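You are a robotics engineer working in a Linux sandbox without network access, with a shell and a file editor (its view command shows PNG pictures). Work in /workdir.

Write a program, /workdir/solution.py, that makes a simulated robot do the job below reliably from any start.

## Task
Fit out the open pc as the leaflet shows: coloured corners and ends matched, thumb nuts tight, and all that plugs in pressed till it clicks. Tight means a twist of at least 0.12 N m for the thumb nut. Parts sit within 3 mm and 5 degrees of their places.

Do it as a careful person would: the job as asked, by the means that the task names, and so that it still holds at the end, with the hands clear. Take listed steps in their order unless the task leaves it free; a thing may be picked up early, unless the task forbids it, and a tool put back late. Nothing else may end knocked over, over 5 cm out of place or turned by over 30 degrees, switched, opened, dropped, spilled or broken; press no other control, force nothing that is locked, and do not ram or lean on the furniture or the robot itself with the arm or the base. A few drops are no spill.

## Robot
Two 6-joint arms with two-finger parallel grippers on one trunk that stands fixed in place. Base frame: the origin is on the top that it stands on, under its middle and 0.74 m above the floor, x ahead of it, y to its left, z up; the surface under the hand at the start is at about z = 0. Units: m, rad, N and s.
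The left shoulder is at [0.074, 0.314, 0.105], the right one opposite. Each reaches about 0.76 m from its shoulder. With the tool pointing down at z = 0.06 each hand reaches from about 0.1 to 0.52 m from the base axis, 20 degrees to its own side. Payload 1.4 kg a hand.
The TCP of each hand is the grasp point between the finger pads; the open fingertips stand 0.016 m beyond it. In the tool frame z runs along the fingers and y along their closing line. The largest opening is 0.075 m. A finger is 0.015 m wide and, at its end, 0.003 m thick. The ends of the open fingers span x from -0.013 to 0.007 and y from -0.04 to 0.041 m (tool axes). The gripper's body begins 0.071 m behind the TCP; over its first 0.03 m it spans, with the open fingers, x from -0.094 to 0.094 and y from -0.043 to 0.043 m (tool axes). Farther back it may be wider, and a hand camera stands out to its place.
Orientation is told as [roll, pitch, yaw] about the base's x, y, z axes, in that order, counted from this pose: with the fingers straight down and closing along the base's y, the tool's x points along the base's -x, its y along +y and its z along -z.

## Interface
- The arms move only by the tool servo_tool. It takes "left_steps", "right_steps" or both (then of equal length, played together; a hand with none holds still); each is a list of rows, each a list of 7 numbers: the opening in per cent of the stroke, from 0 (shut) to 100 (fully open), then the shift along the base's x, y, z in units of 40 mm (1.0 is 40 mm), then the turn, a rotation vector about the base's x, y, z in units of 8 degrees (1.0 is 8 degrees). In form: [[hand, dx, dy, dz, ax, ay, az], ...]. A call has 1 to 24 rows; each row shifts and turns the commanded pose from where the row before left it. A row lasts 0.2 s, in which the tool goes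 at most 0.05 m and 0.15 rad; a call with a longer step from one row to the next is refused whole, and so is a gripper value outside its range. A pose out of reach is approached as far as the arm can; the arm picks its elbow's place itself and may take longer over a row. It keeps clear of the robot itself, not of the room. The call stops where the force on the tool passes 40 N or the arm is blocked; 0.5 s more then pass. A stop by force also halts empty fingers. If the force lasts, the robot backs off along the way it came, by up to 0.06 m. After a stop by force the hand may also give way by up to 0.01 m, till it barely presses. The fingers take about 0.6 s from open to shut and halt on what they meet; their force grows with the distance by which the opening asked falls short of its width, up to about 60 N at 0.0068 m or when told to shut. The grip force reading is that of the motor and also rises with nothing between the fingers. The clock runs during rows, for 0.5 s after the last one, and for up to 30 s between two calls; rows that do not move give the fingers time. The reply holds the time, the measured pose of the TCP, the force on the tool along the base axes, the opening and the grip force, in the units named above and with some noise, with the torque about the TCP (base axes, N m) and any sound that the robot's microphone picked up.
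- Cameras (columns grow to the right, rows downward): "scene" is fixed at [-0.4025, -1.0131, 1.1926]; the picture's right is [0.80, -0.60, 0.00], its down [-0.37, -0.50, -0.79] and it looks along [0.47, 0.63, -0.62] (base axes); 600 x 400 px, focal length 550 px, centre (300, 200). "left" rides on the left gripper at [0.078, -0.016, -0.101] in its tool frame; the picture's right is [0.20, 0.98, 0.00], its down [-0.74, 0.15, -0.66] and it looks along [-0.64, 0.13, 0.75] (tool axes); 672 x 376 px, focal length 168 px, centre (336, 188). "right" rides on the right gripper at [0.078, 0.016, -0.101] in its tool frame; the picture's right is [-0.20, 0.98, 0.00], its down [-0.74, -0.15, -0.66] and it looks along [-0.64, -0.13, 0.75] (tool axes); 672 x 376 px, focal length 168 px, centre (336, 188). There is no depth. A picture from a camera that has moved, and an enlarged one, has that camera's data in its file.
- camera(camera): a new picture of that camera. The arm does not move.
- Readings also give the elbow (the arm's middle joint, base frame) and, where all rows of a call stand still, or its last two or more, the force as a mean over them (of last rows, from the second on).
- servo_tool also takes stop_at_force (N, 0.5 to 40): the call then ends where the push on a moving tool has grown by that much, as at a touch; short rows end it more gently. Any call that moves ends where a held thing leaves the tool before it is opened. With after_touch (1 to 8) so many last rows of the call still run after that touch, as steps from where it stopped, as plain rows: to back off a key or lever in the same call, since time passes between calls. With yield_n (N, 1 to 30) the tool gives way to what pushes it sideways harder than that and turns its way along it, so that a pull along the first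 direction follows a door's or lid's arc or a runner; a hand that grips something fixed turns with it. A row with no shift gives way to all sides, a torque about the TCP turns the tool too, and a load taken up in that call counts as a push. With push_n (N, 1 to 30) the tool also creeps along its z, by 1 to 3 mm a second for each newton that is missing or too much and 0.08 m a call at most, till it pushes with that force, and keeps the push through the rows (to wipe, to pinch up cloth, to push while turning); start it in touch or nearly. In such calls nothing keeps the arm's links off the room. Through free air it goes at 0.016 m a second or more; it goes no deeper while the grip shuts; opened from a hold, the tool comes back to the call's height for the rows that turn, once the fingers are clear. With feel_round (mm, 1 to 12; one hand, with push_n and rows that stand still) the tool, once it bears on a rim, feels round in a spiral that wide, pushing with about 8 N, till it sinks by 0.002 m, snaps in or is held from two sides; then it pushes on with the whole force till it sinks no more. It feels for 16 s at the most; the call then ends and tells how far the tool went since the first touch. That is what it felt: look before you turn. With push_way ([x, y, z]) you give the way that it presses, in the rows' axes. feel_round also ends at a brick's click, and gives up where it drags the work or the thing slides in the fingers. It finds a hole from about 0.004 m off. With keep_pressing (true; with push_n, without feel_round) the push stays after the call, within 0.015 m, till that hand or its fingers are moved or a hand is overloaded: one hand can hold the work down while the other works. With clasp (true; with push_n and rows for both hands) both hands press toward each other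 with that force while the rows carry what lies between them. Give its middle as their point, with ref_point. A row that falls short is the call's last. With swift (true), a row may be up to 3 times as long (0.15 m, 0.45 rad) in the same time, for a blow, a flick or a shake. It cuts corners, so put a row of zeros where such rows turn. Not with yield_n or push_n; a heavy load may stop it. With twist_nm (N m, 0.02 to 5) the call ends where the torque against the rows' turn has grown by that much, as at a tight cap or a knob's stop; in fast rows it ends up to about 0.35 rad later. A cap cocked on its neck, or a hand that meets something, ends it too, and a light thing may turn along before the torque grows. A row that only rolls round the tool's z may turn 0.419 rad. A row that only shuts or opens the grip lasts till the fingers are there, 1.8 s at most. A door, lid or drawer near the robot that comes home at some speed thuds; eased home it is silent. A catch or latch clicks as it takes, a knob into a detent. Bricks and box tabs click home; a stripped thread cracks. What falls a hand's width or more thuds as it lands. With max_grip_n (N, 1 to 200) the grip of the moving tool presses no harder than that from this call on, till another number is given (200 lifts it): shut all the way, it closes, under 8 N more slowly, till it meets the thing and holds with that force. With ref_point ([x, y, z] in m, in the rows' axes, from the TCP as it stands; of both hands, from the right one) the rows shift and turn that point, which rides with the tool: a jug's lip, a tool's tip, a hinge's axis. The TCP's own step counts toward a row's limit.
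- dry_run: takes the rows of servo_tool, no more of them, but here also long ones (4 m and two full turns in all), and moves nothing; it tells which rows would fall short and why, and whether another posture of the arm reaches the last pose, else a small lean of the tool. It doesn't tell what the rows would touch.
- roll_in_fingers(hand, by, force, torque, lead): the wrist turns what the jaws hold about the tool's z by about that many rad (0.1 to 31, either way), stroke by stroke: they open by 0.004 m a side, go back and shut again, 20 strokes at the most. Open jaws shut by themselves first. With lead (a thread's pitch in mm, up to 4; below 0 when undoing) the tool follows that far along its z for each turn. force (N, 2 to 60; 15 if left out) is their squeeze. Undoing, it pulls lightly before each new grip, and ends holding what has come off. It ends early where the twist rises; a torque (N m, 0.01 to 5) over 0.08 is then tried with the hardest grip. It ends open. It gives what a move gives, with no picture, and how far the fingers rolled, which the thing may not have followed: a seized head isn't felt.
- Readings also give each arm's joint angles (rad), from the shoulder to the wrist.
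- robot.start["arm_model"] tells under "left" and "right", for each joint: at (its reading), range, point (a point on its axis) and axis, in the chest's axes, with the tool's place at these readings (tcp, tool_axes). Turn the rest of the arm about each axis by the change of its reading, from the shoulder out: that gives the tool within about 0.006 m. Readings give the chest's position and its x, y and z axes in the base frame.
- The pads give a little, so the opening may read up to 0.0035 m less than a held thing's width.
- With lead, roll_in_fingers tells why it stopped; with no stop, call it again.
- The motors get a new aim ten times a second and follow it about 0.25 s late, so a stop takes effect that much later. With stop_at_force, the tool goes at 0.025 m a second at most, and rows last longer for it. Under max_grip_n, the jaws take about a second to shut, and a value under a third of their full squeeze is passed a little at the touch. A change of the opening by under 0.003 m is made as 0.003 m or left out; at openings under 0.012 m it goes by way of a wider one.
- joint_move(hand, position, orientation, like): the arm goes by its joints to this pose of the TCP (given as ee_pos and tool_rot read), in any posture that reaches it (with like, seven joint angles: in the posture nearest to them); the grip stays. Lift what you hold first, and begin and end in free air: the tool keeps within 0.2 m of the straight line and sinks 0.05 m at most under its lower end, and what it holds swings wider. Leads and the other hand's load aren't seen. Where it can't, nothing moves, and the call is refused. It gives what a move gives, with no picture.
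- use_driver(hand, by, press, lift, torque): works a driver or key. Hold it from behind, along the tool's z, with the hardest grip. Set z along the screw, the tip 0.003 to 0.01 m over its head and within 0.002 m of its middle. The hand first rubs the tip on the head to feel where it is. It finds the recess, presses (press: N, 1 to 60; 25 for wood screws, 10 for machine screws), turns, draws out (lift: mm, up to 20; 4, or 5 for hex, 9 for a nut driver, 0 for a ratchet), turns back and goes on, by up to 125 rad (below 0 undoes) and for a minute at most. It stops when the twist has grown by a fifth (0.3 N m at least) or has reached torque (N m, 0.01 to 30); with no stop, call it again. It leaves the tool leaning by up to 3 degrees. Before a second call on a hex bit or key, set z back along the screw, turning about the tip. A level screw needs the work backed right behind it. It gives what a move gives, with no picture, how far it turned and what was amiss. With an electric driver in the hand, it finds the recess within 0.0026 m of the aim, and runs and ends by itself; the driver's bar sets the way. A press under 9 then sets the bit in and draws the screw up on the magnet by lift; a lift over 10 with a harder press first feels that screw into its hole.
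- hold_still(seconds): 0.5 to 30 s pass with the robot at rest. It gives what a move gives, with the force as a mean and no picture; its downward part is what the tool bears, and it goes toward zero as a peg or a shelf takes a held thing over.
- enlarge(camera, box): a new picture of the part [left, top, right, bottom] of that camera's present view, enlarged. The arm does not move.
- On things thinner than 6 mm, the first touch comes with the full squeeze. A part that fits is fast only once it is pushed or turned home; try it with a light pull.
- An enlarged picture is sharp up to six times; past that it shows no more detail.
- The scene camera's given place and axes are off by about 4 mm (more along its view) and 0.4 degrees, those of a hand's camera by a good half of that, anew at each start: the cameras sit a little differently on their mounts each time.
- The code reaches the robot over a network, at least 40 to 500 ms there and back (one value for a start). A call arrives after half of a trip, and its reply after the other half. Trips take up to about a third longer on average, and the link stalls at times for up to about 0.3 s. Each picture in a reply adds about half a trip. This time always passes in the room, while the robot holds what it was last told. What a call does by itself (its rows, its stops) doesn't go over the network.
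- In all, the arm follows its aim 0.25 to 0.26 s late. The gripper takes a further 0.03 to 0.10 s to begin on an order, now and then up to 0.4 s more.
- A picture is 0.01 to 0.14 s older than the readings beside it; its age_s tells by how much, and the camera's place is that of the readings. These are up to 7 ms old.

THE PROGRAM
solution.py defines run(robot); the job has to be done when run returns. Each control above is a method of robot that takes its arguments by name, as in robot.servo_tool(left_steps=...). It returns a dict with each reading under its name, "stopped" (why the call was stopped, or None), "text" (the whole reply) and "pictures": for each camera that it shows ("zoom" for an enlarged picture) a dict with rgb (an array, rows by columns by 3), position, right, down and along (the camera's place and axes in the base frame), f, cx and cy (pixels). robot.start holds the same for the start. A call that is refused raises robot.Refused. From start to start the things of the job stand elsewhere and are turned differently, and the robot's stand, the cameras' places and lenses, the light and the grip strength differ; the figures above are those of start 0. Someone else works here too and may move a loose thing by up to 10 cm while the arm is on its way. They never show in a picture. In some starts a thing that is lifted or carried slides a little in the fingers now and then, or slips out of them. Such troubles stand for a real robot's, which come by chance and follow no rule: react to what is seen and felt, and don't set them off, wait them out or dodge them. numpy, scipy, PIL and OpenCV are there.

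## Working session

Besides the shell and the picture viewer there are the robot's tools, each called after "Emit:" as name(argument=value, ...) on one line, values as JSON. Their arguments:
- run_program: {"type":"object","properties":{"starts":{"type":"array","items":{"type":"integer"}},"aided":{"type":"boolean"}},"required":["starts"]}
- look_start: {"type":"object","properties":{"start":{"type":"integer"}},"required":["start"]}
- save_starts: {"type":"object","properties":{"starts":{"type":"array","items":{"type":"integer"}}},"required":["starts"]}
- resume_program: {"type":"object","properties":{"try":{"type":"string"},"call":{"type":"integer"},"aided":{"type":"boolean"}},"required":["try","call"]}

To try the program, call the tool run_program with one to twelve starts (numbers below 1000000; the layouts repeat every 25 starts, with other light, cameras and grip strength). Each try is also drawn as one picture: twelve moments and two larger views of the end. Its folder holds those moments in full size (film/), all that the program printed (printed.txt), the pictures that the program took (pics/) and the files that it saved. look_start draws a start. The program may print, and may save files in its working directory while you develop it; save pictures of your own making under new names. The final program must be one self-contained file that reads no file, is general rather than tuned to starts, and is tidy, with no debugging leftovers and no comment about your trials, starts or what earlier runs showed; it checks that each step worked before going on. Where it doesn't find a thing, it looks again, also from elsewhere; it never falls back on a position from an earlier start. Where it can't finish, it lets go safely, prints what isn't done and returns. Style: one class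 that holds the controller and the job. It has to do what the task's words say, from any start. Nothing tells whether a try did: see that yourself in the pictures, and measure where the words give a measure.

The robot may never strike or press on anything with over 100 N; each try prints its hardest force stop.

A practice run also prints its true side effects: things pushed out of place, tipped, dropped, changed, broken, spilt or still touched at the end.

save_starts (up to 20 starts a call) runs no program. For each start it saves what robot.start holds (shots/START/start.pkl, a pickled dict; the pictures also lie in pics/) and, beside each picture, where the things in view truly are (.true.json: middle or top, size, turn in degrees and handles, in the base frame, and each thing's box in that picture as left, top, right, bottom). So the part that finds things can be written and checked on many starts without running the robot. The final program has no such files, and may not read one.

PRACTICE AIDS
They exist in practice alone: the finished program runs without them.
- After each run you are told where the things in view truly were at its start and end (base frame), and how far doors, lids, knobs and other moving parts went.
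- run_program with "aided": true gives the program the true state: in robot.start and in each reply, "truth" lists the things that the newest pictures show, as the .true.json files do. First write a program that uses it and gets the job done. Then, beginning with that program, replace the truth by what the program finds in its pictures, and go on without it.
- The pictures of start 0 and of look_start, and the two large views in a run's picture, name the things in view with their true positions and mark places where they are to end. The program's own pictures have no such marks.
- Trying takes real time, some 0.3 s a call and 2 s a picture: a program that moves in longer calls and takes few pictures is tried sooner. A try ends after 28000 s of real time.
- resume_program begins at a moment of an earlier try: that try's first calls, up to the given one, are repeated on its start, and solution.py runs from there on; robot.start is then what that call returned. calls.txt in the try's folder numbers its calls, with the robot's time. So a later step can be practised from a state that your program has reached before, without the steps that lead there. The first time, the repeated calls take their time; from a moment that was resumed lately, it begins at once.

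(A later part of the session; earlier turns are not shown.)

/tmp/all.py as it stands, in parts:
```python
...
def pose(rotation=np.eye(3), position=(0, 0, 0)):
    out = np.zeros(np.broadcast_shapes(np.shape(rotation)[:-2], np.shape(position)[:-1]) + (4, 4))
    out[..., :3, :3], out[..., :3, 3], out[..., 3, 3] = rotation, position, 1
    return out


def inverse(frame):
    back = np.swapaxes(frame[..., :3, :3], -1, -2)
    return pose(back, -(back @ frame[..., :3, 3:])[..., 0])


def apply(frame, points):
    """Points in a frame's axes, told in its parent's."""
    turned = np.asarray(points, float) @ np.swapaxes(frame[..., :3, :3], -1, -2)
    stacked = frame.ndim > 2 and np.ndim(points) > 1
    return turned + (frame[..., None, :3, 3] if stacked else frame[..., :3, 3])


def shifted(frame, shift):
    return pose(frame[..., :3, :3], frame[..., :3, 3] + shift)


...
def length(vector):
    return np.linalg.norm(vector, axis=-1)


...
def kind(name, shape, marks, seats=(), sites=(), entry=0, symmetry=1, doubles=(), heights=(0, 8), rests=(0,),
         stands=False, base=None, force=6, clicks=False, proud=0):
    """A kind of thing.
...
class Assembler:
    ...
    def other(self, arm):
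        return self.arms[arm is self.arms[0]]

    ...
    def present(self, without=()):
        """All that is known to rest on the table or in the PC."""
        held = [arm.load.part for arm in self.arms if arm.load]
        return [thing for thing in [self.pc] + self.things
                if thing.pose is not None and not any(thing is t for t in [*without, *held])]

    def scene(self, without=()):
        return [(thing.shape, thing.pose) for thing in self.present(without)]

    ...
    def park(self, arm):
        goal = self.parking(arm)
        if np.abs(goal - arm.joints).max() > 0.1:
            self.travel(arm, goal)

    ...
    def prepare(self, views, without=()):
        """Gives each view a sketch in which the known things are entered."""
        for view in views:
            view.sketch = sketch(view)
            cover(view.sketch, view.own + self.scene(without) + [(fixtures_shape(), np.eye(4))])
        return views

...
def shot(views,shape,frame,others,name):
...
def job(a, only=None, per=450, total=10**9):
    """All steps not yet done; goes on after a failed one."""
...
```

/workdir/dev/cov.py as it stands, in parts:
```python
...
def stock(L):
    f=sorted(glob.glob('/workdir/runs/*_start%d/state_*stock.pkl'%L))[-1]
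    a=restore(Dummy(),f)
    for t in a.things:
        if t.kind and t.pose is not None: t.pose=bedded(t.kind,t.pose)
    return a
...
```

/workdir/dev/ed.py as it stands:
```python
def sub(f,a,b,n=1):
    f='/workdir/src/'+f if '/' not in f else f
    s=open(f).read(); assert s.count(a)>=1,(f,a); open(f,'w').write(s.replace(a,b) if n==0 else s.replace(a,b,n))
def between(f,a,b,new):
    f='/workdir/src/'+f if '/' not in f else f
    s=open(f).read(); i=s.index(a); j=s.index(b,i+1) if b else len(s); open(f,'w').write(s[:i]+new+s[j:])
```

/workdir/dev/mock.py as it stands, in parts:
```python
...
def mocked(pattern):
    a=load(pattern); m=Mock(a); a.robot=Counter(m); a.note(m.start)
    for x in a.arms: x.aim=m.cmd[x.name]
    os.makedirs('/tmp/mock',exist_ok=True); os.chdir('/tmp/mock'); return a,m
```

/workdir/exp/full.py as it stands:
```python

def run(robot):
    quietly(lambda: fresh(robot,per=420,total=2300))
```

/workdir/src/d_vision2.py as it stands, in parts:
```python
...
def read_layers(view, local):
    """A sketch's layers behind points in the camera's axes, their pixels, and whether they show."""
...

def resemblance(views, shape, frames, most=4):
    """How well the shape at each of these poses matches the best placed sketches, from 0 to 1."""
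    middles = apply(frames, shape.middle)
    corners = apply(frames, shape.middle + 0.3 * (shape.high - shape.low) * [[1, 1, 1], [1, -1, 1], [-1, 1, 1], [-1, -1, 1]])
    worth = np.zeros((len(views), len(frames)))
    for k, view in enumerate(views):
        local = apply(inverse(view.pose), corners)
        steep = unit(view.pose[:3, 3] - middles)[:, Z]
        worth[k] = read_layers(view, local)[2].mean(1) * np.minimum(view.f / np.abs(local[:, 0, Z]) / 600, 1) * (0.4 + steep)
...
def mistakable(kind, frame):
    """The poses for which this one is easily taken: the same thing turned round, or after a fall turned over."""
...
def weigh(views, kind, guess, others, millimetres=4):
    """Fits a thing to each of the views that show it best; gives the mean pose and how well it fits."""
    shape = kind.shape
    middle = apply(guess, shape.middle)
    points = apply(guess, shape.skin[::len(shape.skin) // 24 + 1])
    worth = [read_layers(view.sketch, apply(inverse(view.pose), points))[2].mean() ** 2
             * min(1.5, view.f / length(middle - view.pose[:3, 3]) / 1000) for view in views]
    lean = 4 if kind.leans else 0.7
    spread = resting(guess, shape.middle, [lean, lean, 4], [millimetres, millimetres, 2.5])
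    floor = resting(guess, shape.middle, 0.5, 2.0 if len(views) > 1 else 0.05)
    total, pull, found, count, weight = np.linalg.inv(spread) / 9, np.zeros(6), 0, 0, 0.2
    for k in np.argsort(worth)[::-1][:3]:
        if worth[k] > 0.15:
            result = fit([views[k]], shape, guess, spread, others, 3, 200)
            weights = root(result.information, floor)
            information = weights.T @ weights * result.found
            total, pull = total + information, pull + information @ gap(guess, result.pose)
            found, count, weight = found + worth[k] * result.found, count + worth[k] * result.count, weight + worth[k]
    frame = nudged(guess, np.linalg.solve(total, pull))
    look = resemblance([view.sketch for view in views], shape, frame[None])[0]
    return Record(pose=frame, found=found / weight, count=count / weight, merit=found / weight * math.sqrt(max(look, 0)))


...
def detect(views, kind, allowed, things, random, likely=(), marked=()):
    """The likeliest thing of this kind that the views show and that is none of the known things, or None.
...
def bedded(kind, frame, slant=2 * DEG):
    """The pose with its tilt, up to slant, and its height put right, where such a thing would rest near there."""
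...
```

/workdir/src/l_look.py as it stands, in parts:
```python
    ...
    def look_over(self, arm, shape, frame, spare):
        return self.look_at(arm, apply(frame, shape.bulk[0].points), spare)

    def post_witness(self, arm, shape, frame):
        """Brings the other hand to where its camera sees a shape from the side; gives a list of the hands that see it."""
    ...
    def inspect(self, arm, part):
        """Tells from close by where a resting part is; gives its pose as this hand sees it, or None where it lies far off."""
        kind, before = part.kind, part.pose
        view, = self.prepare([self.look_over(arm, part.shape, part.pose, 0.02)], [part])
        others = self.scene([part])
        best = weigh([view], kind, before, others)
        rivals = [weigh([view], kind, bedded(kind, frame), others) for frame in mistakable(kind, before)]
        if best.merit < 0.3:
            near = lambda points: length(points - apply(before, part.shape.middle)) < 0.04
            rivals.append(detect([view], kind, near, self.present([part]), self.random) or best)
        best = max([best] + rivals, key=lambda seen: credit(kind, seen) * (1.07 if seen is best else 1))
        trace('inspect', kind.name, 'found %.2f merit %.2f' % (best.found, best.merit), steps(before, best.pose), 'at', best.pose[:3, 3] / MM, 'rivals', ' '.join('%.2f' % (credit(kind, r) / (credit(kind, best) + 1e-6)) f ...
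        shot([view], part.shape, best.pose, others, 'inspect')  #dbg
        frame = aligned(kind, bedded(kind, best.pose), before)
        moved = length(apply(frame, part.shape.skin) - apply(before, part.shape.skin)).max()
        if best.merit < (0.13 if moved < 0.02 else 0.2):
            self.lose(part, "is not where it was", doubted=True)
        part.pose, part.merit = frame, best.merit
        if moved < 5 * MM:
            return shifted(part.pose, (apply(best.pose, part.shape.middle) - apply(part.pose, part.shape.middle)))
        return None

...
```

```bash
cd /workdir; cat > /tmp/e5.py <<'EOF'
exec(open('/workdir/dev/ed.py').read())
between('l_look.py','''        view, = self.prepare([self.look_over(arm, part.shape''','''        best = max([best] + rivals''','''        look = lambda hands: self.prepare([self.look_over(hand, part.shape, before, 0.02) for hand in hands], [part])
        views, others = look([arm]), self.scene([part])
        if unhidden(views[0], apply(before, part.shape.skin)) < 0.6:
            views += look(self.post_witness(arm, part.shape, before)[1:])
            self.park(self.other(arm))
        best = weigh(views, kind, before, others)
        rivals = [weigh(views, kind, bedded(kind, frame), others) for frame in mistakable(kind, before)]
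        if best.merit < 0.3:
            near = lambda points: length(points - apply(before, part.shape.middle)) < 0.04
            rivals.append(detect(views, kind, near, self.present([part]), self.random) or best)
''')
sub('l_look.py',"shot([view], part.shape, best.pose, others, 'inspect')","shot(views, part.shape, best.pose, others, 'inspect')")
sub('d_vision2.py','''def resemblance(''','''def unhidden(view, points):
    """The share of these points that lie in a view and behind nothing that its sketch knows."""
    return read_layers(view.sketch, apply(inverse(view.pose), points))[2].mean()


def resemblance(''')
sub('d_vision2.py','''    worth = [read_layers(view.sketch, apply(inverse(view.pose), points))[2].mean() ** 2
             * min(1.5, view.f / length(middle - view.pose[:3, 3]) / 1000) for view in views]''','''    worth = [unhidden(view, points) ** 2 * min(1.5, view.f / length(middle - view.pose[:3, 3]) / 1000) for view in views]''')
EOF
python3 /tmp/e5.py; cat > /tmp/t3.py <<'EOF'
exec(open('/workdir/dev/mock.py').read())
LEVEL=1
a,m=mocked('042_start21/state_*stock.pkl')
if sys.argv[1]=='a':
    t=next(t for t in m.world if t.kind and t.kind.name=='small heat sink'); t.pose=shifted(t.pose,[-.06,-.03,0])
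    unhidden_=unhidden
    def unhidden(v,p): return 0.5 if len(p)>40 else unhidden_(v,p)
    print(job(a,[4],300,600))
else: print(job(a,[0,1,(2,0)],300,600))
EOF
(timeout 550 python3 /tmp/t3.py a > /tmp/o1 2>&1 & timeout 550 python3 /tmp/t3.py b > /tmp/o2 2>&1; wait); cut -c1-150 /tmp/o1 | tail -16; echo; cut -c1-150 /tmp/o2 | tail -24; ./mk.sh exp/full.py
```

```text
== 4.0 small heat sink
[0] plan small heat sink holds [0, 6] ends [2.2 0.6] cost 1.2 right insert
[8] inspect small heat sink found 0.00 merit 0.00 [0. 0. 0. 0. 0. 0.] at [ 519.1 -374.9    0. ] rivals 0.00 0.00
Trying again: the small heat sink is not where it was.
[26] look_for small heat sink 4 [ 459.  -405.4    0. ] up [0. 0. 1.] merit 0.24
[33]   closer [ 459.1 -404.8    0. ] up [ 0. -0.  1.] merit 0.48
[33] plan small heat sink holds [0, 7] ends [2.5 0.8] cost 1.7 right insert
[40] inspect small heat sink found 0.52 merit 0.36 [-0.   0.1  0.  -0.3  0.7  0.3] at [ 459.6 -404.1    0.3] rivals 0.54 0.60 0.39 1.01 0.42
[48] load small heat sink views 1 found 0.50 width 29.0 [ 0.  -0.  -0.1  0.1 -0.3  0. ]
[48] plan small heat sink holds [1] ends [2.6 0.6] cost 1.1 right insert
[54] load small heat sink views 2 found 0.55 width 29.0 [-0.   0.2  0.1 -0.2 -0.   0.2]
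[57] load small heat sink views 2 found 0.56 width 29.0 [-0.   0.   0.1 -0.  -0.  -0. ]
[62] touch [-0.  0.  0. -0. -0. -3.] F [0 0 0] click
audit pct 50 90 99 [0. 0. 0. 0. 0. 0.]
RESULT 4.0:65/1 calls 71 time 0 cpu 38

[526]   seen [-0.  -0.1  0.2 -1.  -1.4 -0. ] height 0.1 peck [0. 0.]
[528] pressed 16 F [0 0 0] silent
[534] seated large heat sink views 2 found 0.50 [ -1.9  -1.7   0.5   4.7  -8.2 -15.5]
Trying again: the large heat sink does not sit well.
[540] plan large heat sink holds [12, 10] ends [0.9 1.5] cost 4.0 left insert
[544] inspect large heat sink found 0.60 merit 0.39 [-0.  -0.   0.1 -0.5 -0.8  0. ] at [421.7  13.4   8.5] rivals 0.05 0.05 0.24 1.01 0.30
[552] load large heat sink views 1 found 0.63 width 55.0 [-0.  -0.1  0.   0.3 -0.8 -0.2]
[552] plan large heat sink holds [1] ends [0.8 0.8] cost 2.1 left insert
[559] load large heat sink views 2 found 0.65 width 55.0 [ 0.1  0.   0.1  0.1 -0.1 -0.2]
[562] load large heat sink views 2 found 0.66 width 55.0 [ 0.  0. -0. -0.  0.  0.]
[570] touch [-0. -0.  0.  0. -0. -3.] F [0 0 0] 
[572] load large heat sink views 2 found 0.67 width 55.0 [ 0.   0.  -0.  -1.5  0.  -2.6]
[572]   seen [ 0.   0.  -0.1  0.5  0.6 -0. ] height 0.0 peck [0. 0.]
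[574] pressed 16 F [0 0 0] silent
[580] seated large heat sink views 2 found 0.60 [ -1.3  -2.2  -0.3   8.5  -4.1 -14.9]
Trying again: the large heat sink does not sit well.
[586] plan large heat sink holds [10, 11] ends [1.8 1. ] cost 2.7 right insert
[590] inspect large heat sink found 0.59 merit 0.42 [  0.   -0.  179.9  -0.6   0.7   0.1] at [417.9   7.8   9.1] rivals 0.12 0.11 0.33 1.00 0.34
[598] load large heat sink views 1 found 0.67 width 55.0 [ 0.   0.   0.  -0.1  0.1 -0. ]
[598] plan large heat sink holds [1] ends [0.7 1.5] cost 1.8 right insert
FAILED large heat sink Budget('calls')
[605] load large heat sink views 1 found 0.55 width 55.0 [ 0. -0.  0. -0.  0. -0.]
audit pct 50 90 99 [0. 0. 0. 0. 0. 0.]
RESULT 0.0:CAP 1.0:CAP calls 622 time 0 cpu 230
```

```bash
cd /workdir; rm -rf src_c11; cp -r src src_c11
df -h /workdir | tail -1; du -sh runs
```

```text
/dev/vda        252G  8.5G   73G  11% /
6.8G	runs
```

Emit:
run_program(starts=[25,26,28,29,31,33,34,37,38,39,40,41])

```text
start 25: the program ran to its end; ended at 4808 s after 2036 calls; force stops 0; side effects: none; picture: runs/043_start25/film.png
truly, at the start (base frame, m): large heat sink middle [0.41, -0.112, 0.018], turned -90.0 degrees; white case fan middle [0.254, -0.191, 0.036], turned -94.0 degrees; power supply middle [0.502, -0.119, 0.028], turned -2.0 degrees; thumb nut middle [0.201, 0.102, 0.008], turned 88.0 degrees; thumb nut middle [0.42, -0.264, 0.008], turned -79.0 degrees; thumb nut middle [0.107, 0.056, 0.008], turned -118.0 degrees; small heat sink middle [0.383, -0.207, 0.01], turned -91.0 degrees; memory module middle [0.212, 0.428, 0.029], turned -93.0 degrees; memory module middle [0.256, 0.425, 0.029], turned -93.0 degrees; graphics card middle [0.352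, 0.421, 0.043], turned -93.0 degrees; network card middle [0.573, 0.384, 0.006], turned 8.0 degrees; disk drive middle [0.4, 0.418, 0.046], turned -93.0 degrees; disk drive middle [0.445, 0.415, 0.046], turned -93.0 degrees; plus key cap middle [0.424, -0.331, 0.006], turned -82.0 degrees; num lock key cap middle [0.348, -0.334, 0.006], turned -108.0 degrees; nine key cap middle [0.422, -0.387, 0.006], turned -81.0 degrees
truly, at the end (base frame, m): large heat sink middle [0.418, 0.166, 0.041], turned -89.0 degrees; white case fan middle [0.418, 0.243, 0.04], turned 0.0 degrees; power supply middle [0.426, 0.02, 0.034], turned -89.0 degrees; thumb nut middle [0.455, 0.203, 0.049], turned -142.0 degrees; thumb nut middle [0.38, 0.203, 0.049], turned 170.0 degrees; thumb nut middle [0.456, 0.128, 0.049], turned 124.0 degrees; thumb nut middle [0.381, 0.128, 0.049], turned 30.0 degrees; red cooler fan middle [0.418, 0.166, 0.059], turned 91.0 degrees; small heat sink middle [0.291, 0.086, 0.023], turned -90.0 degrees; memory module middle [0.153, 0.101, 0.004], turned -48.0 degrees; memory module middle [0.39, 0.1, 0.032], turned 0.0 degrees; graphics card middle [0.338, 0.189, 0.046], turned -90.0 degrees; network card middle [0.286, 0.217, 0.042], turned -90.0 degrees; disk drive middle [0.317, 0.002, 0.044], turned 1.0 degrees; disk drive middle [0.317, 0.038, 0.044], turned 0.0 degrees; two key cap middle [0.276, -0.442, 0.006], turned -108.0 degrees
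RESULT 0.0:45 1.0:49 2.0:111 2.1:92 2.2:287 2.3:169 3.0:130 4.0:77/1 5.0:54 6.0:115 6.1:CAP 7.0:125 8.0:46 9.0:54 9.1:59 10.0:60 calls 2037 time 4808 cpu 144

start 26: the program ran to its end; ended at 4354 s after 2034 calls; force stops 1, the hardest at 41 N; side effects: none; picture: runs/043_start26/film.png
truly, at the start (base frame, m): processor middle [0.268, -0.392, 0.023], turned -93.0 degrees; large heat sink middle [0.151, -0.414, 0.018], turned 149.0 degrees; white case fan middle [0.259, -0.498, 0.036], turned -93.0 degrees; power supply middle [0.531, -0.41, 0.028], turned 94.0 degrees; thumb nut middle [0.397, -0.433, 0.008], turned 21.0 degrees; thumb nut middle [0.188, -0.262, 0.008], turned 24.0 degrees; thumb nut middle [0.187, -0.015, 0.008], turned 88.0 degrees; thumb nut middle [0.332, -0.406, 0.016], turned 81.0 degrees; red cooler fan middle [0.533, -0.504, 0.008], turned 179.0 degrees; small heat sink middle [0.392, -0.381, 0.01], turned 135.0 degrees; memory module middle [0.206, 0.185, 0.029], turned -104.0 degrees; memory module middle [0.248, 0.174, 0.029], turned -104.0 degrees; graphics card middle [0.342, 0.151, 0.043], turned -104.0 degrees; network card middle [0.291, 0.26, 0.017], turned -78.0 degrees; disk drive middle [0.388, 0.138, 0.046], turned -104.0 degrees; disk drive middle [0.433, 0.127, 0.046], turned -104.0 degrees
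truly, at the end (base frame, m): large heat sink middle [0.411, -0.095, 0.041], turned -93.0 degrees; white case fan middle [0.416, -0.017, 0.04], turned -3.0 degrees; power supply middle [0.41, -0.24, 0.034], turned 86.0 degrees; thumb nut middle [0.377, -0.055, 0.049], turned -59.0 degrees; thumb nut middle [0.372, -0.13, 0.049], turned 98.0 degrees; thumb nut middle [0.452, -0.06, 0.049], turned -8.0 degrees; thumb nut middle [0.447, -0.134, 0.049], turned -54.0 degrees; red cooler fan middle [0.411, -0.095, 0.059], turned 177.0 degrees; small heat sink middle [0.279, -0.165, 0.023], turned 86.0 degrees; memory module middle [0.206, 0.184, 0.029], turned -104.0 degrees; memory module middle [0.378, -0.184, 0.032], turned -4.0 degrees; graphics card middle [0.334, -0.065, 0.046], turned -93.0 degrees; network card middle [0.283, -0.034, 0.042], turned -93.0 degrees; disk drive middle [0.302, -0.215, 0.044], turned -3.0 degrees; disk drive middle [0.3, -0.251, 0.044], turned -4.0 degrees; purple usb lead middle [0.212, 0.46, 0.003]
RESULT 0.0:48 1.0:69/1 2.0:166 2.1:160 2.2:159/1 2.3:148 3.0:87/1 4.0:47 5.0:60 6.0:CAP 6.1:86 7.0:85 8.0:63 9.0:106/1 9.1:126 10.0:59 calls 2035 time 4354 cpu 166

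start 28: the program ran to its end; ended at 3267 s after 1690 calls; force stops 1, the hardest at 40 N; side effects: none; picture: runs/043_start28/film.png
truly, at the start (base frame, m): processor middle [0.252, -0.049, 0.023], turned -93.0 degrees; large heat sink middle [0.415, -0.079, 0.018], turned -102.0 degrees; white case fan middle [0.242, -0.154, 0.036], turned -93.0 degrees; power supply middle [0.619, -0.14, 0.028], turned 2.0 degrees; thumb nut middle [0.307, -0.214, 0.012], turned -130.0 degrees; thumb nut middle [0.17, -0.036, 0.008], turned -68.0 degrees; thumb nut middle [0.145, -0.172, 0.008], turned 17.0 degrees; thumb nut middle [0.204, -0.271, 0.008], turned 94.0 degrees; red cooler fan middle [0.123, 0.119, 0.008], turned -161.0 degrees; small heat sink middle [0.384, -0.201, 0.01], turned -121.0 degrees; memory module middle [0.307, 0.491, 0.029], turned -87.0 degrees; memory module middle [0.351, 0.493, 0.029], turned -87.0 degrees; graphics card middle [0.236, 0.392, 0.008], turned -14.0 degrees; network card middle [0.181, 0.483, 0.006], turned 180.0 degrees; disk drive middle [0.494, 0.501, 0.046], turned -87.0 degrees; disk drive middle [0.54, 0.504, 0.046], turned -87.0 degrees
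truly, at the end (base frame, m): large heat sink middle [0.418, 0.216, 0.041], turned -90.0 degrees; white case fan middle [0.417, 0.293, 0.04], turned 0.0 degrees; power supply middle [0.619, -0.14, 0.028], turned 2.0 degrees; thumb nut middle [0.38, 0.178, 0.049], turned 80.0 degrees; thumb nut middle [0.38, 0.253, 0.049], turned -56.0 degrees; red cooler fan middle [0.418, 0.216, 0.059], turned 0.0 degrees; small heat sink middle [0.29, 0.137, 0.023], turned 91.0 degrees; memory module middle [0.391, 0.125, 0.032], turned 0.0 degrees; memory module middle [0.39, 0.151, 0.032], turned 0.0 degrees; graphics card middle [0.338, 0.24, 0.046], turned -90.0 degrees; network card middle [0.286, 0.268, 0.042], turned -90.0 degrees; disk drive middle [0.494, 0.501, 0.046], turned -87.0 degrees; disk drive middle [0.54, 0.504, 0.046], turned -87.0 degrees; slotted foam holder middle [0.425, 0.497, 0.014], turned -87.0 degrees; open pc middle [0.368, 0.171, 0.02], turned -90.0 degrees; purple usb plug middle [0.316, 0.729, 0.005], turned -90.0 degrees
RESULT 0.0:49 1.0:78/1 2.0:106 2.1:124 2.2:129 2.3:134 3.0:46 4.0:98 5.0:56 6.0:74 6.1:52 7.0:116 8.0:120 9.0:FAIL 9.1:FAIL 10.0:FAIL calls 1690 time 3267 cpu 142

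start 29: the program ran to its end; ended at 5032 s after 2077 calls; force stops 0; side effects: none; picture: runs/043_start29/film.png
truly, at the start (base frame, m): processor middle [0.261, -0.054, 0.023], turned -90.0 degrees; large heat sink middle [0.396, -0.079, 0.018], turned -86.0 degrees; white case fan middle [0.257, -0.16, 0.036], turned -90.0 degrees; power supply middle [0.58, -0.166, 0.028], turned -128.0 degrees; thumb nut middle [0.122, 0.147, 0.008], turned -135.0 degrees; thumb nut middle [0.138, -0.188, 0.008], turned 29.0 degrees; thumb nut middle [0.5, -0.077, 0.008], turned -67.0 degrees; red cooler fan middle [0.097, -0.069, 0.008], turned 23.0 degrees; small heat sink middle [0.377, -0.196, 0.01], turned -99.0 degrees; memory module middle [0.273, 0.416, 0.029], turned -88.0 degrees; memory module middle [0.317, 0.417, 0.029], turned -88.0 degrees; graphics card middle [0.413, 0.421, 0.043], turned -88.0 degrees; network card middle [0.17, 0.375, 0.006], turned 111.0 degrees; disk drive middle [0.461, 0.422, 0.046], turned -88.0 degrees; disk drive middle [0.507, 0.423, 0.046], turned -88.0 degrees; plus key cap middle [0.424, -0.281, 0.006], turned -82.0 degrees
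truly, at the end (base frame, m): large heat sink middle [0.418, 0.215, 0.041], turned -89.0 degrees; white case fan middle [0.418, 0.293, 0.04], turned 0.0 degrees; power supply middle [0.426, 0.07, 0.034], turned -89.0 degrees; thumb nut middle [0.381, 0.252, 0.049], turned -80.0 degrees; thumb nut middle [0.381, 0.177, 0.049], turned 29.0 degrees; thumb nut middle [0.456, 0.177, 0.049], turned -31.0 degrees; thumb nut middle [0.456, 0.252, 0.049], turned -148.0 degrees; red cooler fan middle [0.418, 0.215, 0.059], turned 91.0 degrees; small heat sink middle [0.29, 0.136, 0.023], turned 90.0 degrees; memory module middle [0.39, 0.124, 0.032], turned 0.0 degrees; memory module middle [0.16, 0.082, 0.004], turned -47.0 degrees; graphics card middle [0.338, 0.239, 0.046], turned -90.0 degrees; network card middle [0.286, 0.268, 0.042], turned -90.0 degrees; disk drive middle [0.317, 0.087, 0.044], turned 0.0 degrees; disk drive middle [0.317, 0.051, 0.044], turned 0.0 degrees; two key cap middle [0.276, -0.392, 0.006], turned -108.0 degrees
RESULT 0.0:40 1.0:64 2.0:140 2.1:124 2.2:135 2.3:183 3.0:59 4.0:95 5.0:56 6.0:CAP 6.1:53 7.0:110 8.0:48 9.0:59 9.1:176 10.0:163/2 calls 2078 time 5032 cpu 148

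start 31: the program ran to its end; ended at 4209 s after 1786 calls; force stops 0; side effects: none; picture: runs/043_start31/film.png
truly, at the start (base frame, m): processor middle [0.193, -0.212, 0.023], turned -85.0 degrees; large heat sink middle [0.083, -0.114, 0.018], turned 165.0 degrees; white case fan middle [0.198, -0.318, 0.036], turned -85.0 degrees; power supply middle [0.462, -0.195, 0.028], turned -5.0 degrees; thumb nut middle [0.494, -0.275, 0.008], turned -21.0 degrees; thumb nut middle [0.564, -0.289, 0.008], turned -13.0 degrees; thumb nut middle [0.203, 0.1, 0.008], turned -128.0 degrees; thumb nut middle [0.591, -0.342, 0.008], turned 178.0 degrees; red cooler fan middle [0.445, -0.356, 0.008], turned -80.0 degrees; small heat sink middle [0.613, -0.242, 0.01], turned -179.0 degrees; memory module middle [0.27, 0.326, 0.029], turned -92.0 degrees; memory module middle [0.314, 0.325, 0.029], turned -92.0 degrees; graphics card middle [0.504, 0.417, 0.013], turned -178.0 degrees; network card middle [0.165, 0.296, 0.006], turned 63.0 degrees; disk drive middle [0.457, 0.319, 0.046], turned -92.0 degrees; disk drive middle [0.503, 0.317, 0.046], turned -92.0 degrees
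truly, at the end (base frame, m): large heat sink middle [0.418, 0.066, 0.041], turned -89.0 degrees; white case fan middle [0.418, 0.144, 0.04], turned 0.0 degrees; power supply middle [0.425, -0.079, 0.034], turned -90.0 degrees; thumb nut middle [0.455, 0.104, 0.049], turned 44.0 degrees; thumb nut middle [0.38, 0.028, 0.049], turned -107.0 degrees; thumb nut middle [0.098, 0.041, 0.008], turned 95.0 degrees; thumb nut middle [0.38, 0.103, 0.049], turned -57.0 degrees; red cooler fan middle [0.418, 0.066, 0.059], turned 1.0 degrees; small heat sink middle [0.29, -0.013, 0.023], turned -89.0 degrees; memory module middle [0.39, -0.025, 0.032], turned 0.0 degrees; memory module middle [0.389, 0.001, 0.032], turned 0.0 degrees; graphics card middle [0.338, 0.09, 0.046], turned -90.0 degrees; network card middle [0.286, 0.119, 0.042], turned -90.0 degrees; disk drive middle [0.316, -0.061, 0.044], turned 0.0 degrees; disk drive middle [0.316, -0.097, 0.044], turned 0.0 degrees; one key cap middle [0.279, -0.436, 0.006], turned -71.0 degrees
RESULT 0.0:47 1.0:55 2.0:140 2.1:CAP 2.2:139 2.3:133 3.0:59 4.0:85 5.0:48 6.0:56 6.1:56 7.0:103 8.0:142 9.0:53 9.1:55 10.0:54 calls 1787 time 4208 cpu 121

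start 33: the program ran to its end; ended at 3403 s after 1616 calls; force stops 0; side effects: none; picture: runs/043_start33/film.png
truly, at the start (base frame, m): processor middle [0.262, -0.252, 0.023], turned -90.0 degrees; large heat sink middle [0.403, -0.254, 0.018], turned -86.0 degrees; white case fan middle [0.259, -0.358, 0.036], turned -90.0 degrees; power supply middle [0.539, -0.342, 0.028], turned 19.0 degrees; thumb nut middle [0.216, -0.017, 0.008], turned -169.0 degrees; thumb nut middle [0.075, -0.11, 0.008], turned 80.0 degrees; thumb nut middle [0.368, -0.415, 0.008], turned 121.0 degrees; red cooler fan middle [0.444, -0.378, 0.008], turned -74.0 degrees; small heat sink middle [0.485, -0.46, 0.01], turned 113.0 degrees; memory module middle [0.262, 0.27, 0.029], turned -92.0 degrees; memory module middle [0.306, 0.268, 0.029], turned -92.0 degrees; graphics card middle [0.392, 0.35, 0.04], turned 81.0 degrees; network card middle [0.166, 0.202, 0.006], turned 174.0 degrees; disk drive middle [0.45, 0.262, 0.046], turned -92.0 degrees; disk drive middle [0.496, 0.26, 0.046], turned -92.0 degrees; slotted foam holder middle [0.38, 0.265, 0.014], turned -92.0 degrees
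truly, at the end (base frame, m): large heat sink middle [0.417, 0.016, 0.041], turned -90.0 degrees; power supply middle [0.425, -0.13, 0.034], turned 90.0 degrees; thumb nut middle [0.38, -0.023, 0.049], turned -13.0 degrees; thumb nut middle [0.455, -0.023, 0.049], turned -57.0 degrees; red cooler fan middle [0.417, 0.016, 0.059], turned -89.0 degrees; memory module middle [0.39, -0.076, 0.032], turned 0.0 degrees; memory module middle [0.389, -0.05, 0.032], turned 0.0 degrees; graphics card middle [0.338, 0.04, 0.046], turned -90.0 degrees; network card middle [0.286, 0.068, 0.042], turned -91.0 degrees; disk drive middle [0.315, -0.112, 0.044], turned 0.0 degrees; disk drive middle [0.315, -0.148, 0.044], turned 0.0 degrees; one key cap middle [0.279, -0.486, 0.006], turned -71.0 degrees; pegged foam holder middle [0.285, -0.307, 0.01], turned -89.0 degrees; three key cap middle [0.279, -0.536, 0.006], turned -68.0 degrees; purple usb lead middle [0.212, 0.56, 0.003]; num lock key cap middle [0.348, -0.484, 0.006], turned -108.0 degrees
RESULT 0.0:141/1 1.0:59 2.0:133 2.1:135 2.2:128 2.3:130 3.0:78/1 4.0:55 5.0:61 6.0:54 6.1:148 7.0:96 8.0:52 9.0:61 9.1:61 10.0:96 calls 1616 time 3404 cpu 134

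start 34: the program ran to its end; ended at 5084 s after 2428 calls; force stops 1, the hardest at 40 N; side effects: none; picture: runs/043_start34/film.png
truly, at the start (base frame, m): processor middle [0.261, -0.054, 0.023], turned -90.0 degrees; large heat sink middle [0.403, -0.056, 0.018], turned -76.0 degrees; white case fan middle [0.257, -0.16, 0.036], turned -90.0 degrees; power supply middle [0.5, -0.187, 0.028], turned -144.0 degrees; thumb nut middle [0.094, 0.061, 0.008], turned 141.0 degrees; thumb nut middle [0.154, -0.222, 0.008], turned -89.0 degrees; thumb nut middle [0.152, 0.096, 0.008], turned -112.0 degrees; thumb nut middle [0.189, 0.022, 0.008], turned 13.0 degrees; red cooler fan middle [0.178, -0.131, 0.008], turned 178.0 degrees; small heat sink middle [0.394, -0.19, 0.01], turned -74.0 degrees; memory module middle [0.172, 0.441, 0.029], turned -83.0 degrees; memory module middle [0.216, 0.447, 0.029], turned -83.0 degrees; graphics card middle [0.454, 0.545, 0.008], turned 132.0 degrees; network card middle [0.111, 0.486, 0.006], turned 114.0 degrees; disk drive middle [0.359, 0.465, 0.046], turned -83.0 degrees; disk drive middle [0.405, 0.471, 0.046], turned -83.0 degrees
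truly, at the end (base frame, m): large heat sink middle [0.443, 0.191, 0.041], turned -144.0 degrees; white case fan middle [0.505, 0.236, 0.04], turned -54.0 degrees; power supply middle [0.484, -0.169, 0.028], turned -142.0 degrees; thumb nut middle [0.433, 0.138, 0.049], turned 69.0 degrees; thumb nut middle [0.389, 0.198, 0.049], turned 71.0 degrees; thumb nut middle [0.494, 0.182, 0.049], turned 161.0 degrees; thumb nut middle [0.45, 0.243, 0.049], turned -154.0 degrees; red cooler fan middle [0.443, 0.191, 0.059], turned 36.0 degrees; small heat sink middle [0.303, 0.248, 0.023], turned 36.0 degrees; memory module middle [0.155, 0.085, 0.004], turned -92.0 degrees; memory module middle [0.374, 0.175, 0.032], turned -54.0 degrees; graphics card middle [0.415, 0.269, 0.046], turned -144.0 degrees; network card middle [0.407, 0.328, 0.042], turned -145.0 degrees; disk drive middle [0.148, -0.062, 0.037], turned -135.0 degrees; disk drive middle [0.279, 0.198, 0.044], turned -54.0 degrees; two key cap middle [0.276, -0.392, 0.006], turned -108.0 degrees
RESULT 0.0:50 1.0:57 2.0:111 2.1:137 2.2:165/1 2.3:115 3.0:77 4.0:68 5.0:60 6.0:75 6.1:CAP 7.0:95 8.0:120 9.0:51 9.1:FAIL 10.0:CAP calls 2430 time 5084 cpu 357

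start 37: the program ran to its end; ended at 3514 s after 1596 calls; force stops 0; side effects: none; picture: runs/043_start37/film.png
truly, at the start (base frame, m): processor middle [0.273, -0.089, 0.023], turned -91.0 degrees; large heat sink middle [0.106, 0.085, 0.018], turned 97.0 degrees; power supply middle [0.41, -0.04, 0.028], turned 71.0 degrees; thumb nut middle [0.489, -0.276, 0.008], turned -158.0 degrees; thumb nut middle [0.106, -0.073, 0.008], turned 91.0 degrees; thumb nut middle [0.446, -0.111, 0.008], turned 174.0 degrees; thumb nut middle [0.445, -0.167, 0.008], turned -165.0 degrees; small heat sink middle [0.545, -0.063, 0.01], turned 116.0 degrees; memory module middle [0.25, 0.435, 0.029], turned -90.0 degrees; memory module middle [0.294, 0.435, 0.029], turned -90.0 degrees; graphics card middle [0.393, 0.506, 0.026], turned 92.0 degrees; network card middle [0.221, 0.352, 0.015], turned -51.0 degrees; disk drive middle [0.438, 0.435, 0.046], turned -90.0 degrees; disk drive middle [0.484, 0.435, 0.046], turned -90.0 degrees; plus key cap middle [0.424, -0.281, 0.006], turned -82.0 degrees; nine key cap middle [0.422, -0.337, 0.006], turned -81.0 degrees
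truly, at the end (base frame, m): large heat sink middle [0.417, 0.216, 0.041], turned 90.0 degrees; white case fan middle [0.417, 0.293, 0.04], turned 0.0 degrees; power supply middle [0.425, 0.07, 0.034], turned 90.0 degrees; thumb nut middle [0.455, 0.178, 0.049], turned -161.0 degrees; thumb nut middle [0.455, 0.253, 0.049], turned 66.0 degrees; thumb nut middle [0.38, 0.253, 0.049], turned -57.0 degrees; thumb nut middle [0.38, 0.178, 0.049], turned -33.0 degrees; red cooler fan middle [0.417, 0.216, 0.059], turned -90.0 degrees; small heat sink middle [0.29, 0.137, 0.023], turned -90.0 degrees; memory module middle [0.39, 0.125, 0.032], turned 0.0 degrees; memory module middle [0.389, 0.151, 0.032], turned 0.0 degrees; graphics card middle [0.338, 0.24, 0.046], turned -90.0 degrees; network card middle [0.286, 0.269, 0.042], turned -91.0 degrees; disk drive middle [0.316, 0.088, 0.044], turned 0.0 degrees; disk drive middle [0.316, 0.052, 0.044], turned 0.0 degrees; two key cap middle [0.276, -0.392, 0.006], turned -108.0 degrees
RESULT 0.0:56 1.0:58 2.0:143 2.1:138 2.2:124 2.3:195/2 3.0:80 4.0:84 5.0:63 6.0:49 6.1:48 7.0:134/1 8.0:138/1 9.0:49 9.1:55 10.0:58 calls 1596 time 3514 cpu 129

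start 38: the program ran to its end; ended at 3330 s after 1507 calls; force stops 0; side effects: none; picture: runs/043_start38/film.png
truly, at the start (base frame, m): processor middle [0.188, -0.174, 0.023], turned -76.0 degrees; large heat sink middle [0.412, -0.156, 0.018], turned -97.0 degrees; white case fan middle [0.209, -0.278, 0.036], turned -76.0 degrees; power supply middle [0.533, -0.214, 0.028], turned -144.0 degrees; thumb nut middle [0.157, 0.049, 0.008], turned 142.0 degrees; thumb nut middle [0.225, -0.15, 0.016], turned 118.0 degrees; thumb nut middle [0.178, -0.055, 0.008], turned 24.0 degrees; red cooler fan middle [0.369, -0.27, 0.008], turned 154.0 degrees; small heat sink middle [0.45, -0.322, 0.01], turned -147.0 degrees; memory module middle [0.223, 0.331, 0.029], turned -92.0 degrees; memory module middle [0.267, 0.329, 0.029], turned -92.0 degrees; graphics card middle [0.515, 0.154, 0.008], turned -91.0 degrees; network card middle [0.18, 0.178, 0.006], turned -72.0 degrees; disk drive middle [0.411, 0.324, 0.046], turned -92.0 degrees; disk drive middle [0.457, 0.322, 0.046], turned -92.0 degrees; slotted foam holder middle [0.341, 0.326, 0.014], turned -92.0 degrees
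truly, at the end (base frame, m): large heat sink middle [0.416, 0.114, 0.041], turned -90.0 degrees; white case fan middle [0.418, 0.193, 0.04], turned 0.0 degrees; power supply middle [0.425, -0.03, 0.034], turned -90.0 degrees; thumb nut middle [0.38, 0.078, 0.049], turned 29.0 degrees; thumb nut middle [0.455, 0.153, 0.049], turned -156.0 degrees; thumb nut middle [0.38, 0.153, 0.049], turned 99.0 degrees; thumb nut middle [0.455, 0.078, 0.049], turned -119.0 degrees; red cooler fan middle [0.416, 0.114, 0.059], turned -90.0 degrees; small heat sink middle [0.289, 0.037, 0.023], turned -90.0 degrees; memory module middle [0.39, 0.024, 0.032], turned 0.0 degrees; memory module middle [0.389, 0.05, 0.033], turned 0.0 degrees; graphics card middle [0.337, 0.14, 0.046], turned -90.0 degrees; network card middle [0.285, 0.168, 0.042], turned -90.0 degrees; disk drive middle [0.315, -0.012, 0.044], turned 0.0 degrees; disk drive middle [0.315, -0.048, 0.044], turned 0.0 degrees; one key cap middle [0.279, -0.386, 0.006], turned -71.0 degrees
RESULT 0.0:54 1.0:59 2.0:117 2.1:121 2.2:168 2.3:170 3.0:85 4.0:53 5.0:66 6.0:51 6.1:47 7.0:76 8.0:138 9.0:51 9.1:65 10.0:61 calls 1507 time 3330 cpu 119

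start 39: the program ran to its end; ended at 4417 s after 1852 calls; force stops 0; side effects: none; picture: runs/043_start39/film.png
truly, at the start (base frame, m): processor middle [0.273, 0.132, 0.023], turned -89.0 degrees; large heat sink middle [0.122, 0.136, 0.018], turned -18.0 degrees; white case fan middle [0.27, 0.026, 0.036], turned -89.0 degrees; power supply middle [0.473, 0.12, 0.028], turned -24.0 degrees; thumb nut middle [0.109, 0.015, 0.008], turned 2.0 degrees; thumb nut middle [0.158, 0.235, 0.008], turned 56.0 degrees; thumb nut middle [0.396, 0.136, 0.008], turned 92.0 degrees; thumb nut middle [0.151, 0.277, 0.008], turned -119.0 degrees; red cooler fan middle [0.405, 0.004, 0.008], turned 33.0 degrees; small heat sink middle [0.534, 0.017, 0.01], turned -4.0 degrees; memory module middle [0.198, 0.72, 0.029], turned -111.0 degrees; memory module middle [0.239, 0.704, 0.029], turned -111.0 degrees; graphics card middle [0.511, 0.473, 0.008], turned -90.0 degrees; network card middle [0.161, 0.433, 0.006], turned -65.0 degrees; disk drive middle [0.373, 0.652, 0.046], turned -111.0 degrees; disk drive middle [0.416, 0.635, 0.046], turned -111.0 degrees
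truly, at the end (base frame, m): large heat sink middle [0.418, 0.416, 0.041], turned 90.0 degrees; white case fan middle [0.418, 0.494, 0.04], turned 0.0 degrees; power supply middle [0.426, 0.27, 0.034], turned 90.0 degrees; thumb nut middle [0.455, 0.378, 0.049], turned -146.0 degrees; thumb nut middle [0.455, 0.453, 0.049], turned -171.0 degrees; thumb nut middle [0.38, 0.453, 0.049], turned 117.0 degrees; thumb nut middle [0.38, 0.378, 0.049], turned 70.0 degrees; red cooler fan middle [0.418, 0.416, 0.059], turned 90.0 degrees; small heat sink middle [0.29, 0.337, 0.023], turned 90.0 degrees; memory module middle [0.39, 0.35, 0.033], turned 0.0 degrees; memory module middle [0.39, 0.324, 0.032], turned 0.0 degrees; graphics card middle [0.338, 0.44, 0.046], turned -90.0 degrees; network card middle [0.286, 0.468, 0.042], turned -90.0 degrees; disk drive middle [0.316, 0.288, 0.044], turned 0.0 degrees; disk drive middle [0.316, 0.252, 0.044], turned 0.0 degrees; open pc middle [0.368, 0.37, 0.02], turned -90.0 degrees
RESULT 0.0:53 1.0:62 2.0:120 2.1:142 2.2:113 2.3:201/1 3.0:51 4.0:79 5.0:58 6.0:259/4 6.1:94 7.0:115 8.0:114 9.0:104 9.1:105 10.0:59 calls 1852 time 4417 cpu 159

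start 40: the program ran to its end; ended at 4143 s after 1749 calls; force stops 0; side effects: none; picture: runs/043_start40/film.png
truly, at the start (base frame, m): processor middle [0.172, -0.173, 0.023], turned -51.0 degrees; large heat sink middle [0.432, -0.216, 0.018], turned 82.0 degrees; white case fan middle [0.235, -0.258, 0.036], turned -51.0 degrees; power supply middle [0.571, -0.291, 0.028], turned -91.0 degrees; thumb nut middle [0.177, 0.064, 0.008], turned -84.0 degrees; thumb nut middle [0.461, -0.109, 0.008], turned 119.0 degrees; thumb nut middle [0.508, -0.08, 0.008], turned -103.0 degrees; thumb nut middle [0.485, -0.4, 0.008], turned 17.0 degrees; red cooler fan middle [0.553, -0.201, 0.008], turned 43.0 degrees; small heat sink middle [0.151, -0.029, 0.01], turned -37.0 degrees; memory module middle [0.25, 0.335, 0.029], turned -90.0 degrees; memory module middle [0.294, 0.335, 0.029], turned -90.0 degrees; graphics card middle [0.193, 0.35, 0.008], turned 86.0 degrees; network card middle [0.57, 0.327, 0.006], turned -152.0 degrees; disk drive middle [0.438, 0.335, 0.046], turned -90.0 degrees; disk drive middle [0.484, 0.335, 0.046], turned -90.0 degrees
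truly, at the end (base frame, m): large heat sink middle [0.416, 0.116, 0.041], turned 90.0 degrees; white case fan middle [0.417, 0.194, 0.04], turned 0.0 degrees; power supply middle [0.425, -0.029, 0.034], turned -90.0 degrees; thumb nut middle [0.455, 0.078, 0.049], turned 13.0 degrees; thumb nut middle [0.455, 0.153, 0.049], turned 168.0 degrees; thumb nut middle [0.38, 0.153, 0.049], turned -59.0 degrees; thumb nut middle [0.099, 0.052, 0.019], turned -157.0 degrees; red cooler fan middle [0.416, 0.116, 0.059], turned -90.0 degrees; small heat sink middle [0.29, 0.037, 0.023], turned 90.0 degrees; memory module middle [0.39, 0.025, 0.032], turned 0.0 degrees; memory module middle [0.39, 0.051, 0.032], turned 0.0 degrees; graphics card middle [0.337, 0.14, 0.046], turned -90.0 degrees; network card middle [0.285, 0.168, 0.042], turned -90.0 degrees; disk drive middle [0.316, -0.012, 0.044], turned 0.0 degrees; disk drive middle [0.316, -0.048, 0.044], turned 0.0 degrees; one key cap middle [0.279, -0.386, 0.006], turned -71.0 degrees
RESULT 0.0:51 1.0:57 2.0:140/1 2.1:126 2.2:120 2.3:CAP 3.0:85 4.0:44 5.0:57 6.0:47 6.1:51 7.0:113 8.0:104 9.0:64 9.1:64 10.0:62 calls 1750 time 4143 cpu 141

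start 41: the program ran to its end; ended at 3781 s after 1681 calls; force stops 0; side effects: none; picture: runs/043_start41/film.png
truly, at the start (base frame, m): processor middle [0.272, 0.167, 0.023], turned -91.0 degrees; large heat sink middle [0.428, 0.149, 0.018], turned -95.0 degrees; power supply middle [0.637, 0.058, 0.028], turned -36.0 degrees; thumb nut middle [0.172, 0.45, 0.008], turned -118.0 degrees; thumb nut middle [0.093, 0.101, 0.008], turned 174.0 degrees; thumb nut middle [0.018, 0.134, 0.008], turned 142.0 degrees; red cooler fan middle [0.39, 0.004, 0.008], turned -94.0 degrees; small heat sink middle [0.558, 0.076, 0.01], turned -75.0 degrees; memory module middle [0.249, 0.642, 0.029], turned -89.0 degrees; memory module middle [0.292, 0.643, 0.029], turned -89.0 degrees; graphics card middle [0.16, 0.511, 0.008], turned 3.0 degrees; network card middle [0.17, 0.665, 0.006], turned -163.0 degrees; disk drive middle [0.436, 0.645, 0.046], turned -89.0 degrees; disk drive middle [0.482, 0.646, 0.046], turned -89.0 degrees; number pad middle [0.366, -0.29, 0.008], turned -90.0 degrees; open pc middle [0.368, 0.37, 0.02], turned -90.0 degrees
truly, at the end (base frame, m): large heat sink middle [0.418, 0.416, 0.041], turned -89.0 degrees; white case fan middle [0.417, 0.493, 0.04], turned 0.0 degrees; power supply middle [0.425, 0.27, 0.034], turned 90.0 degrees; thumb nut middle [0.38, 0.377, 0.049], turned 31.0 degrees; thumb nut middle [0.38, 0.452, 0.049], turned -128.0 degrees; thumb nut middle [0.455, 0.452, 0.049], turned -147.0 degrees; red cooler fan middle [0.418, 0.416, 0.059], turned -89.0 degrees; small heat sink middle [0.29, 0.337, 0.023], turned -90.0 degrees; memory module middle [0.39, 0.35, 0.032], turned 0.0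 degrees; memory module middle [0.39, 0.324, 0.032], turned 0.0 degrees; graphics card middle [0.338, 0.439, 0.046], turned -90.0 degrees; network card middle [0.286, 0.468, 0.042], turned -90.0 degrees; disk drive middle [0.316, 0.288, 0.044], turned 0.0 degrees; disk drive middle [0.316, 0.252, 0.044], turned 0.0 degrees; open pc middle [0.368, 0.37, 0.02], turned -90.0 degrees; number pad middle [0.366, -0.29, 0.008], turned -90.0 degrees
RESULT 0.0:46 1.0:50 2.0:124 2.1:126 2.2:150 2.3:147 3.0:51 4.0:83 5.0:55 6.0:96 6.1:96 7.0:101 8.0:110 9.0:103 9.1:103 10.0:115 calls 1681 time 3781 cpu 133
```

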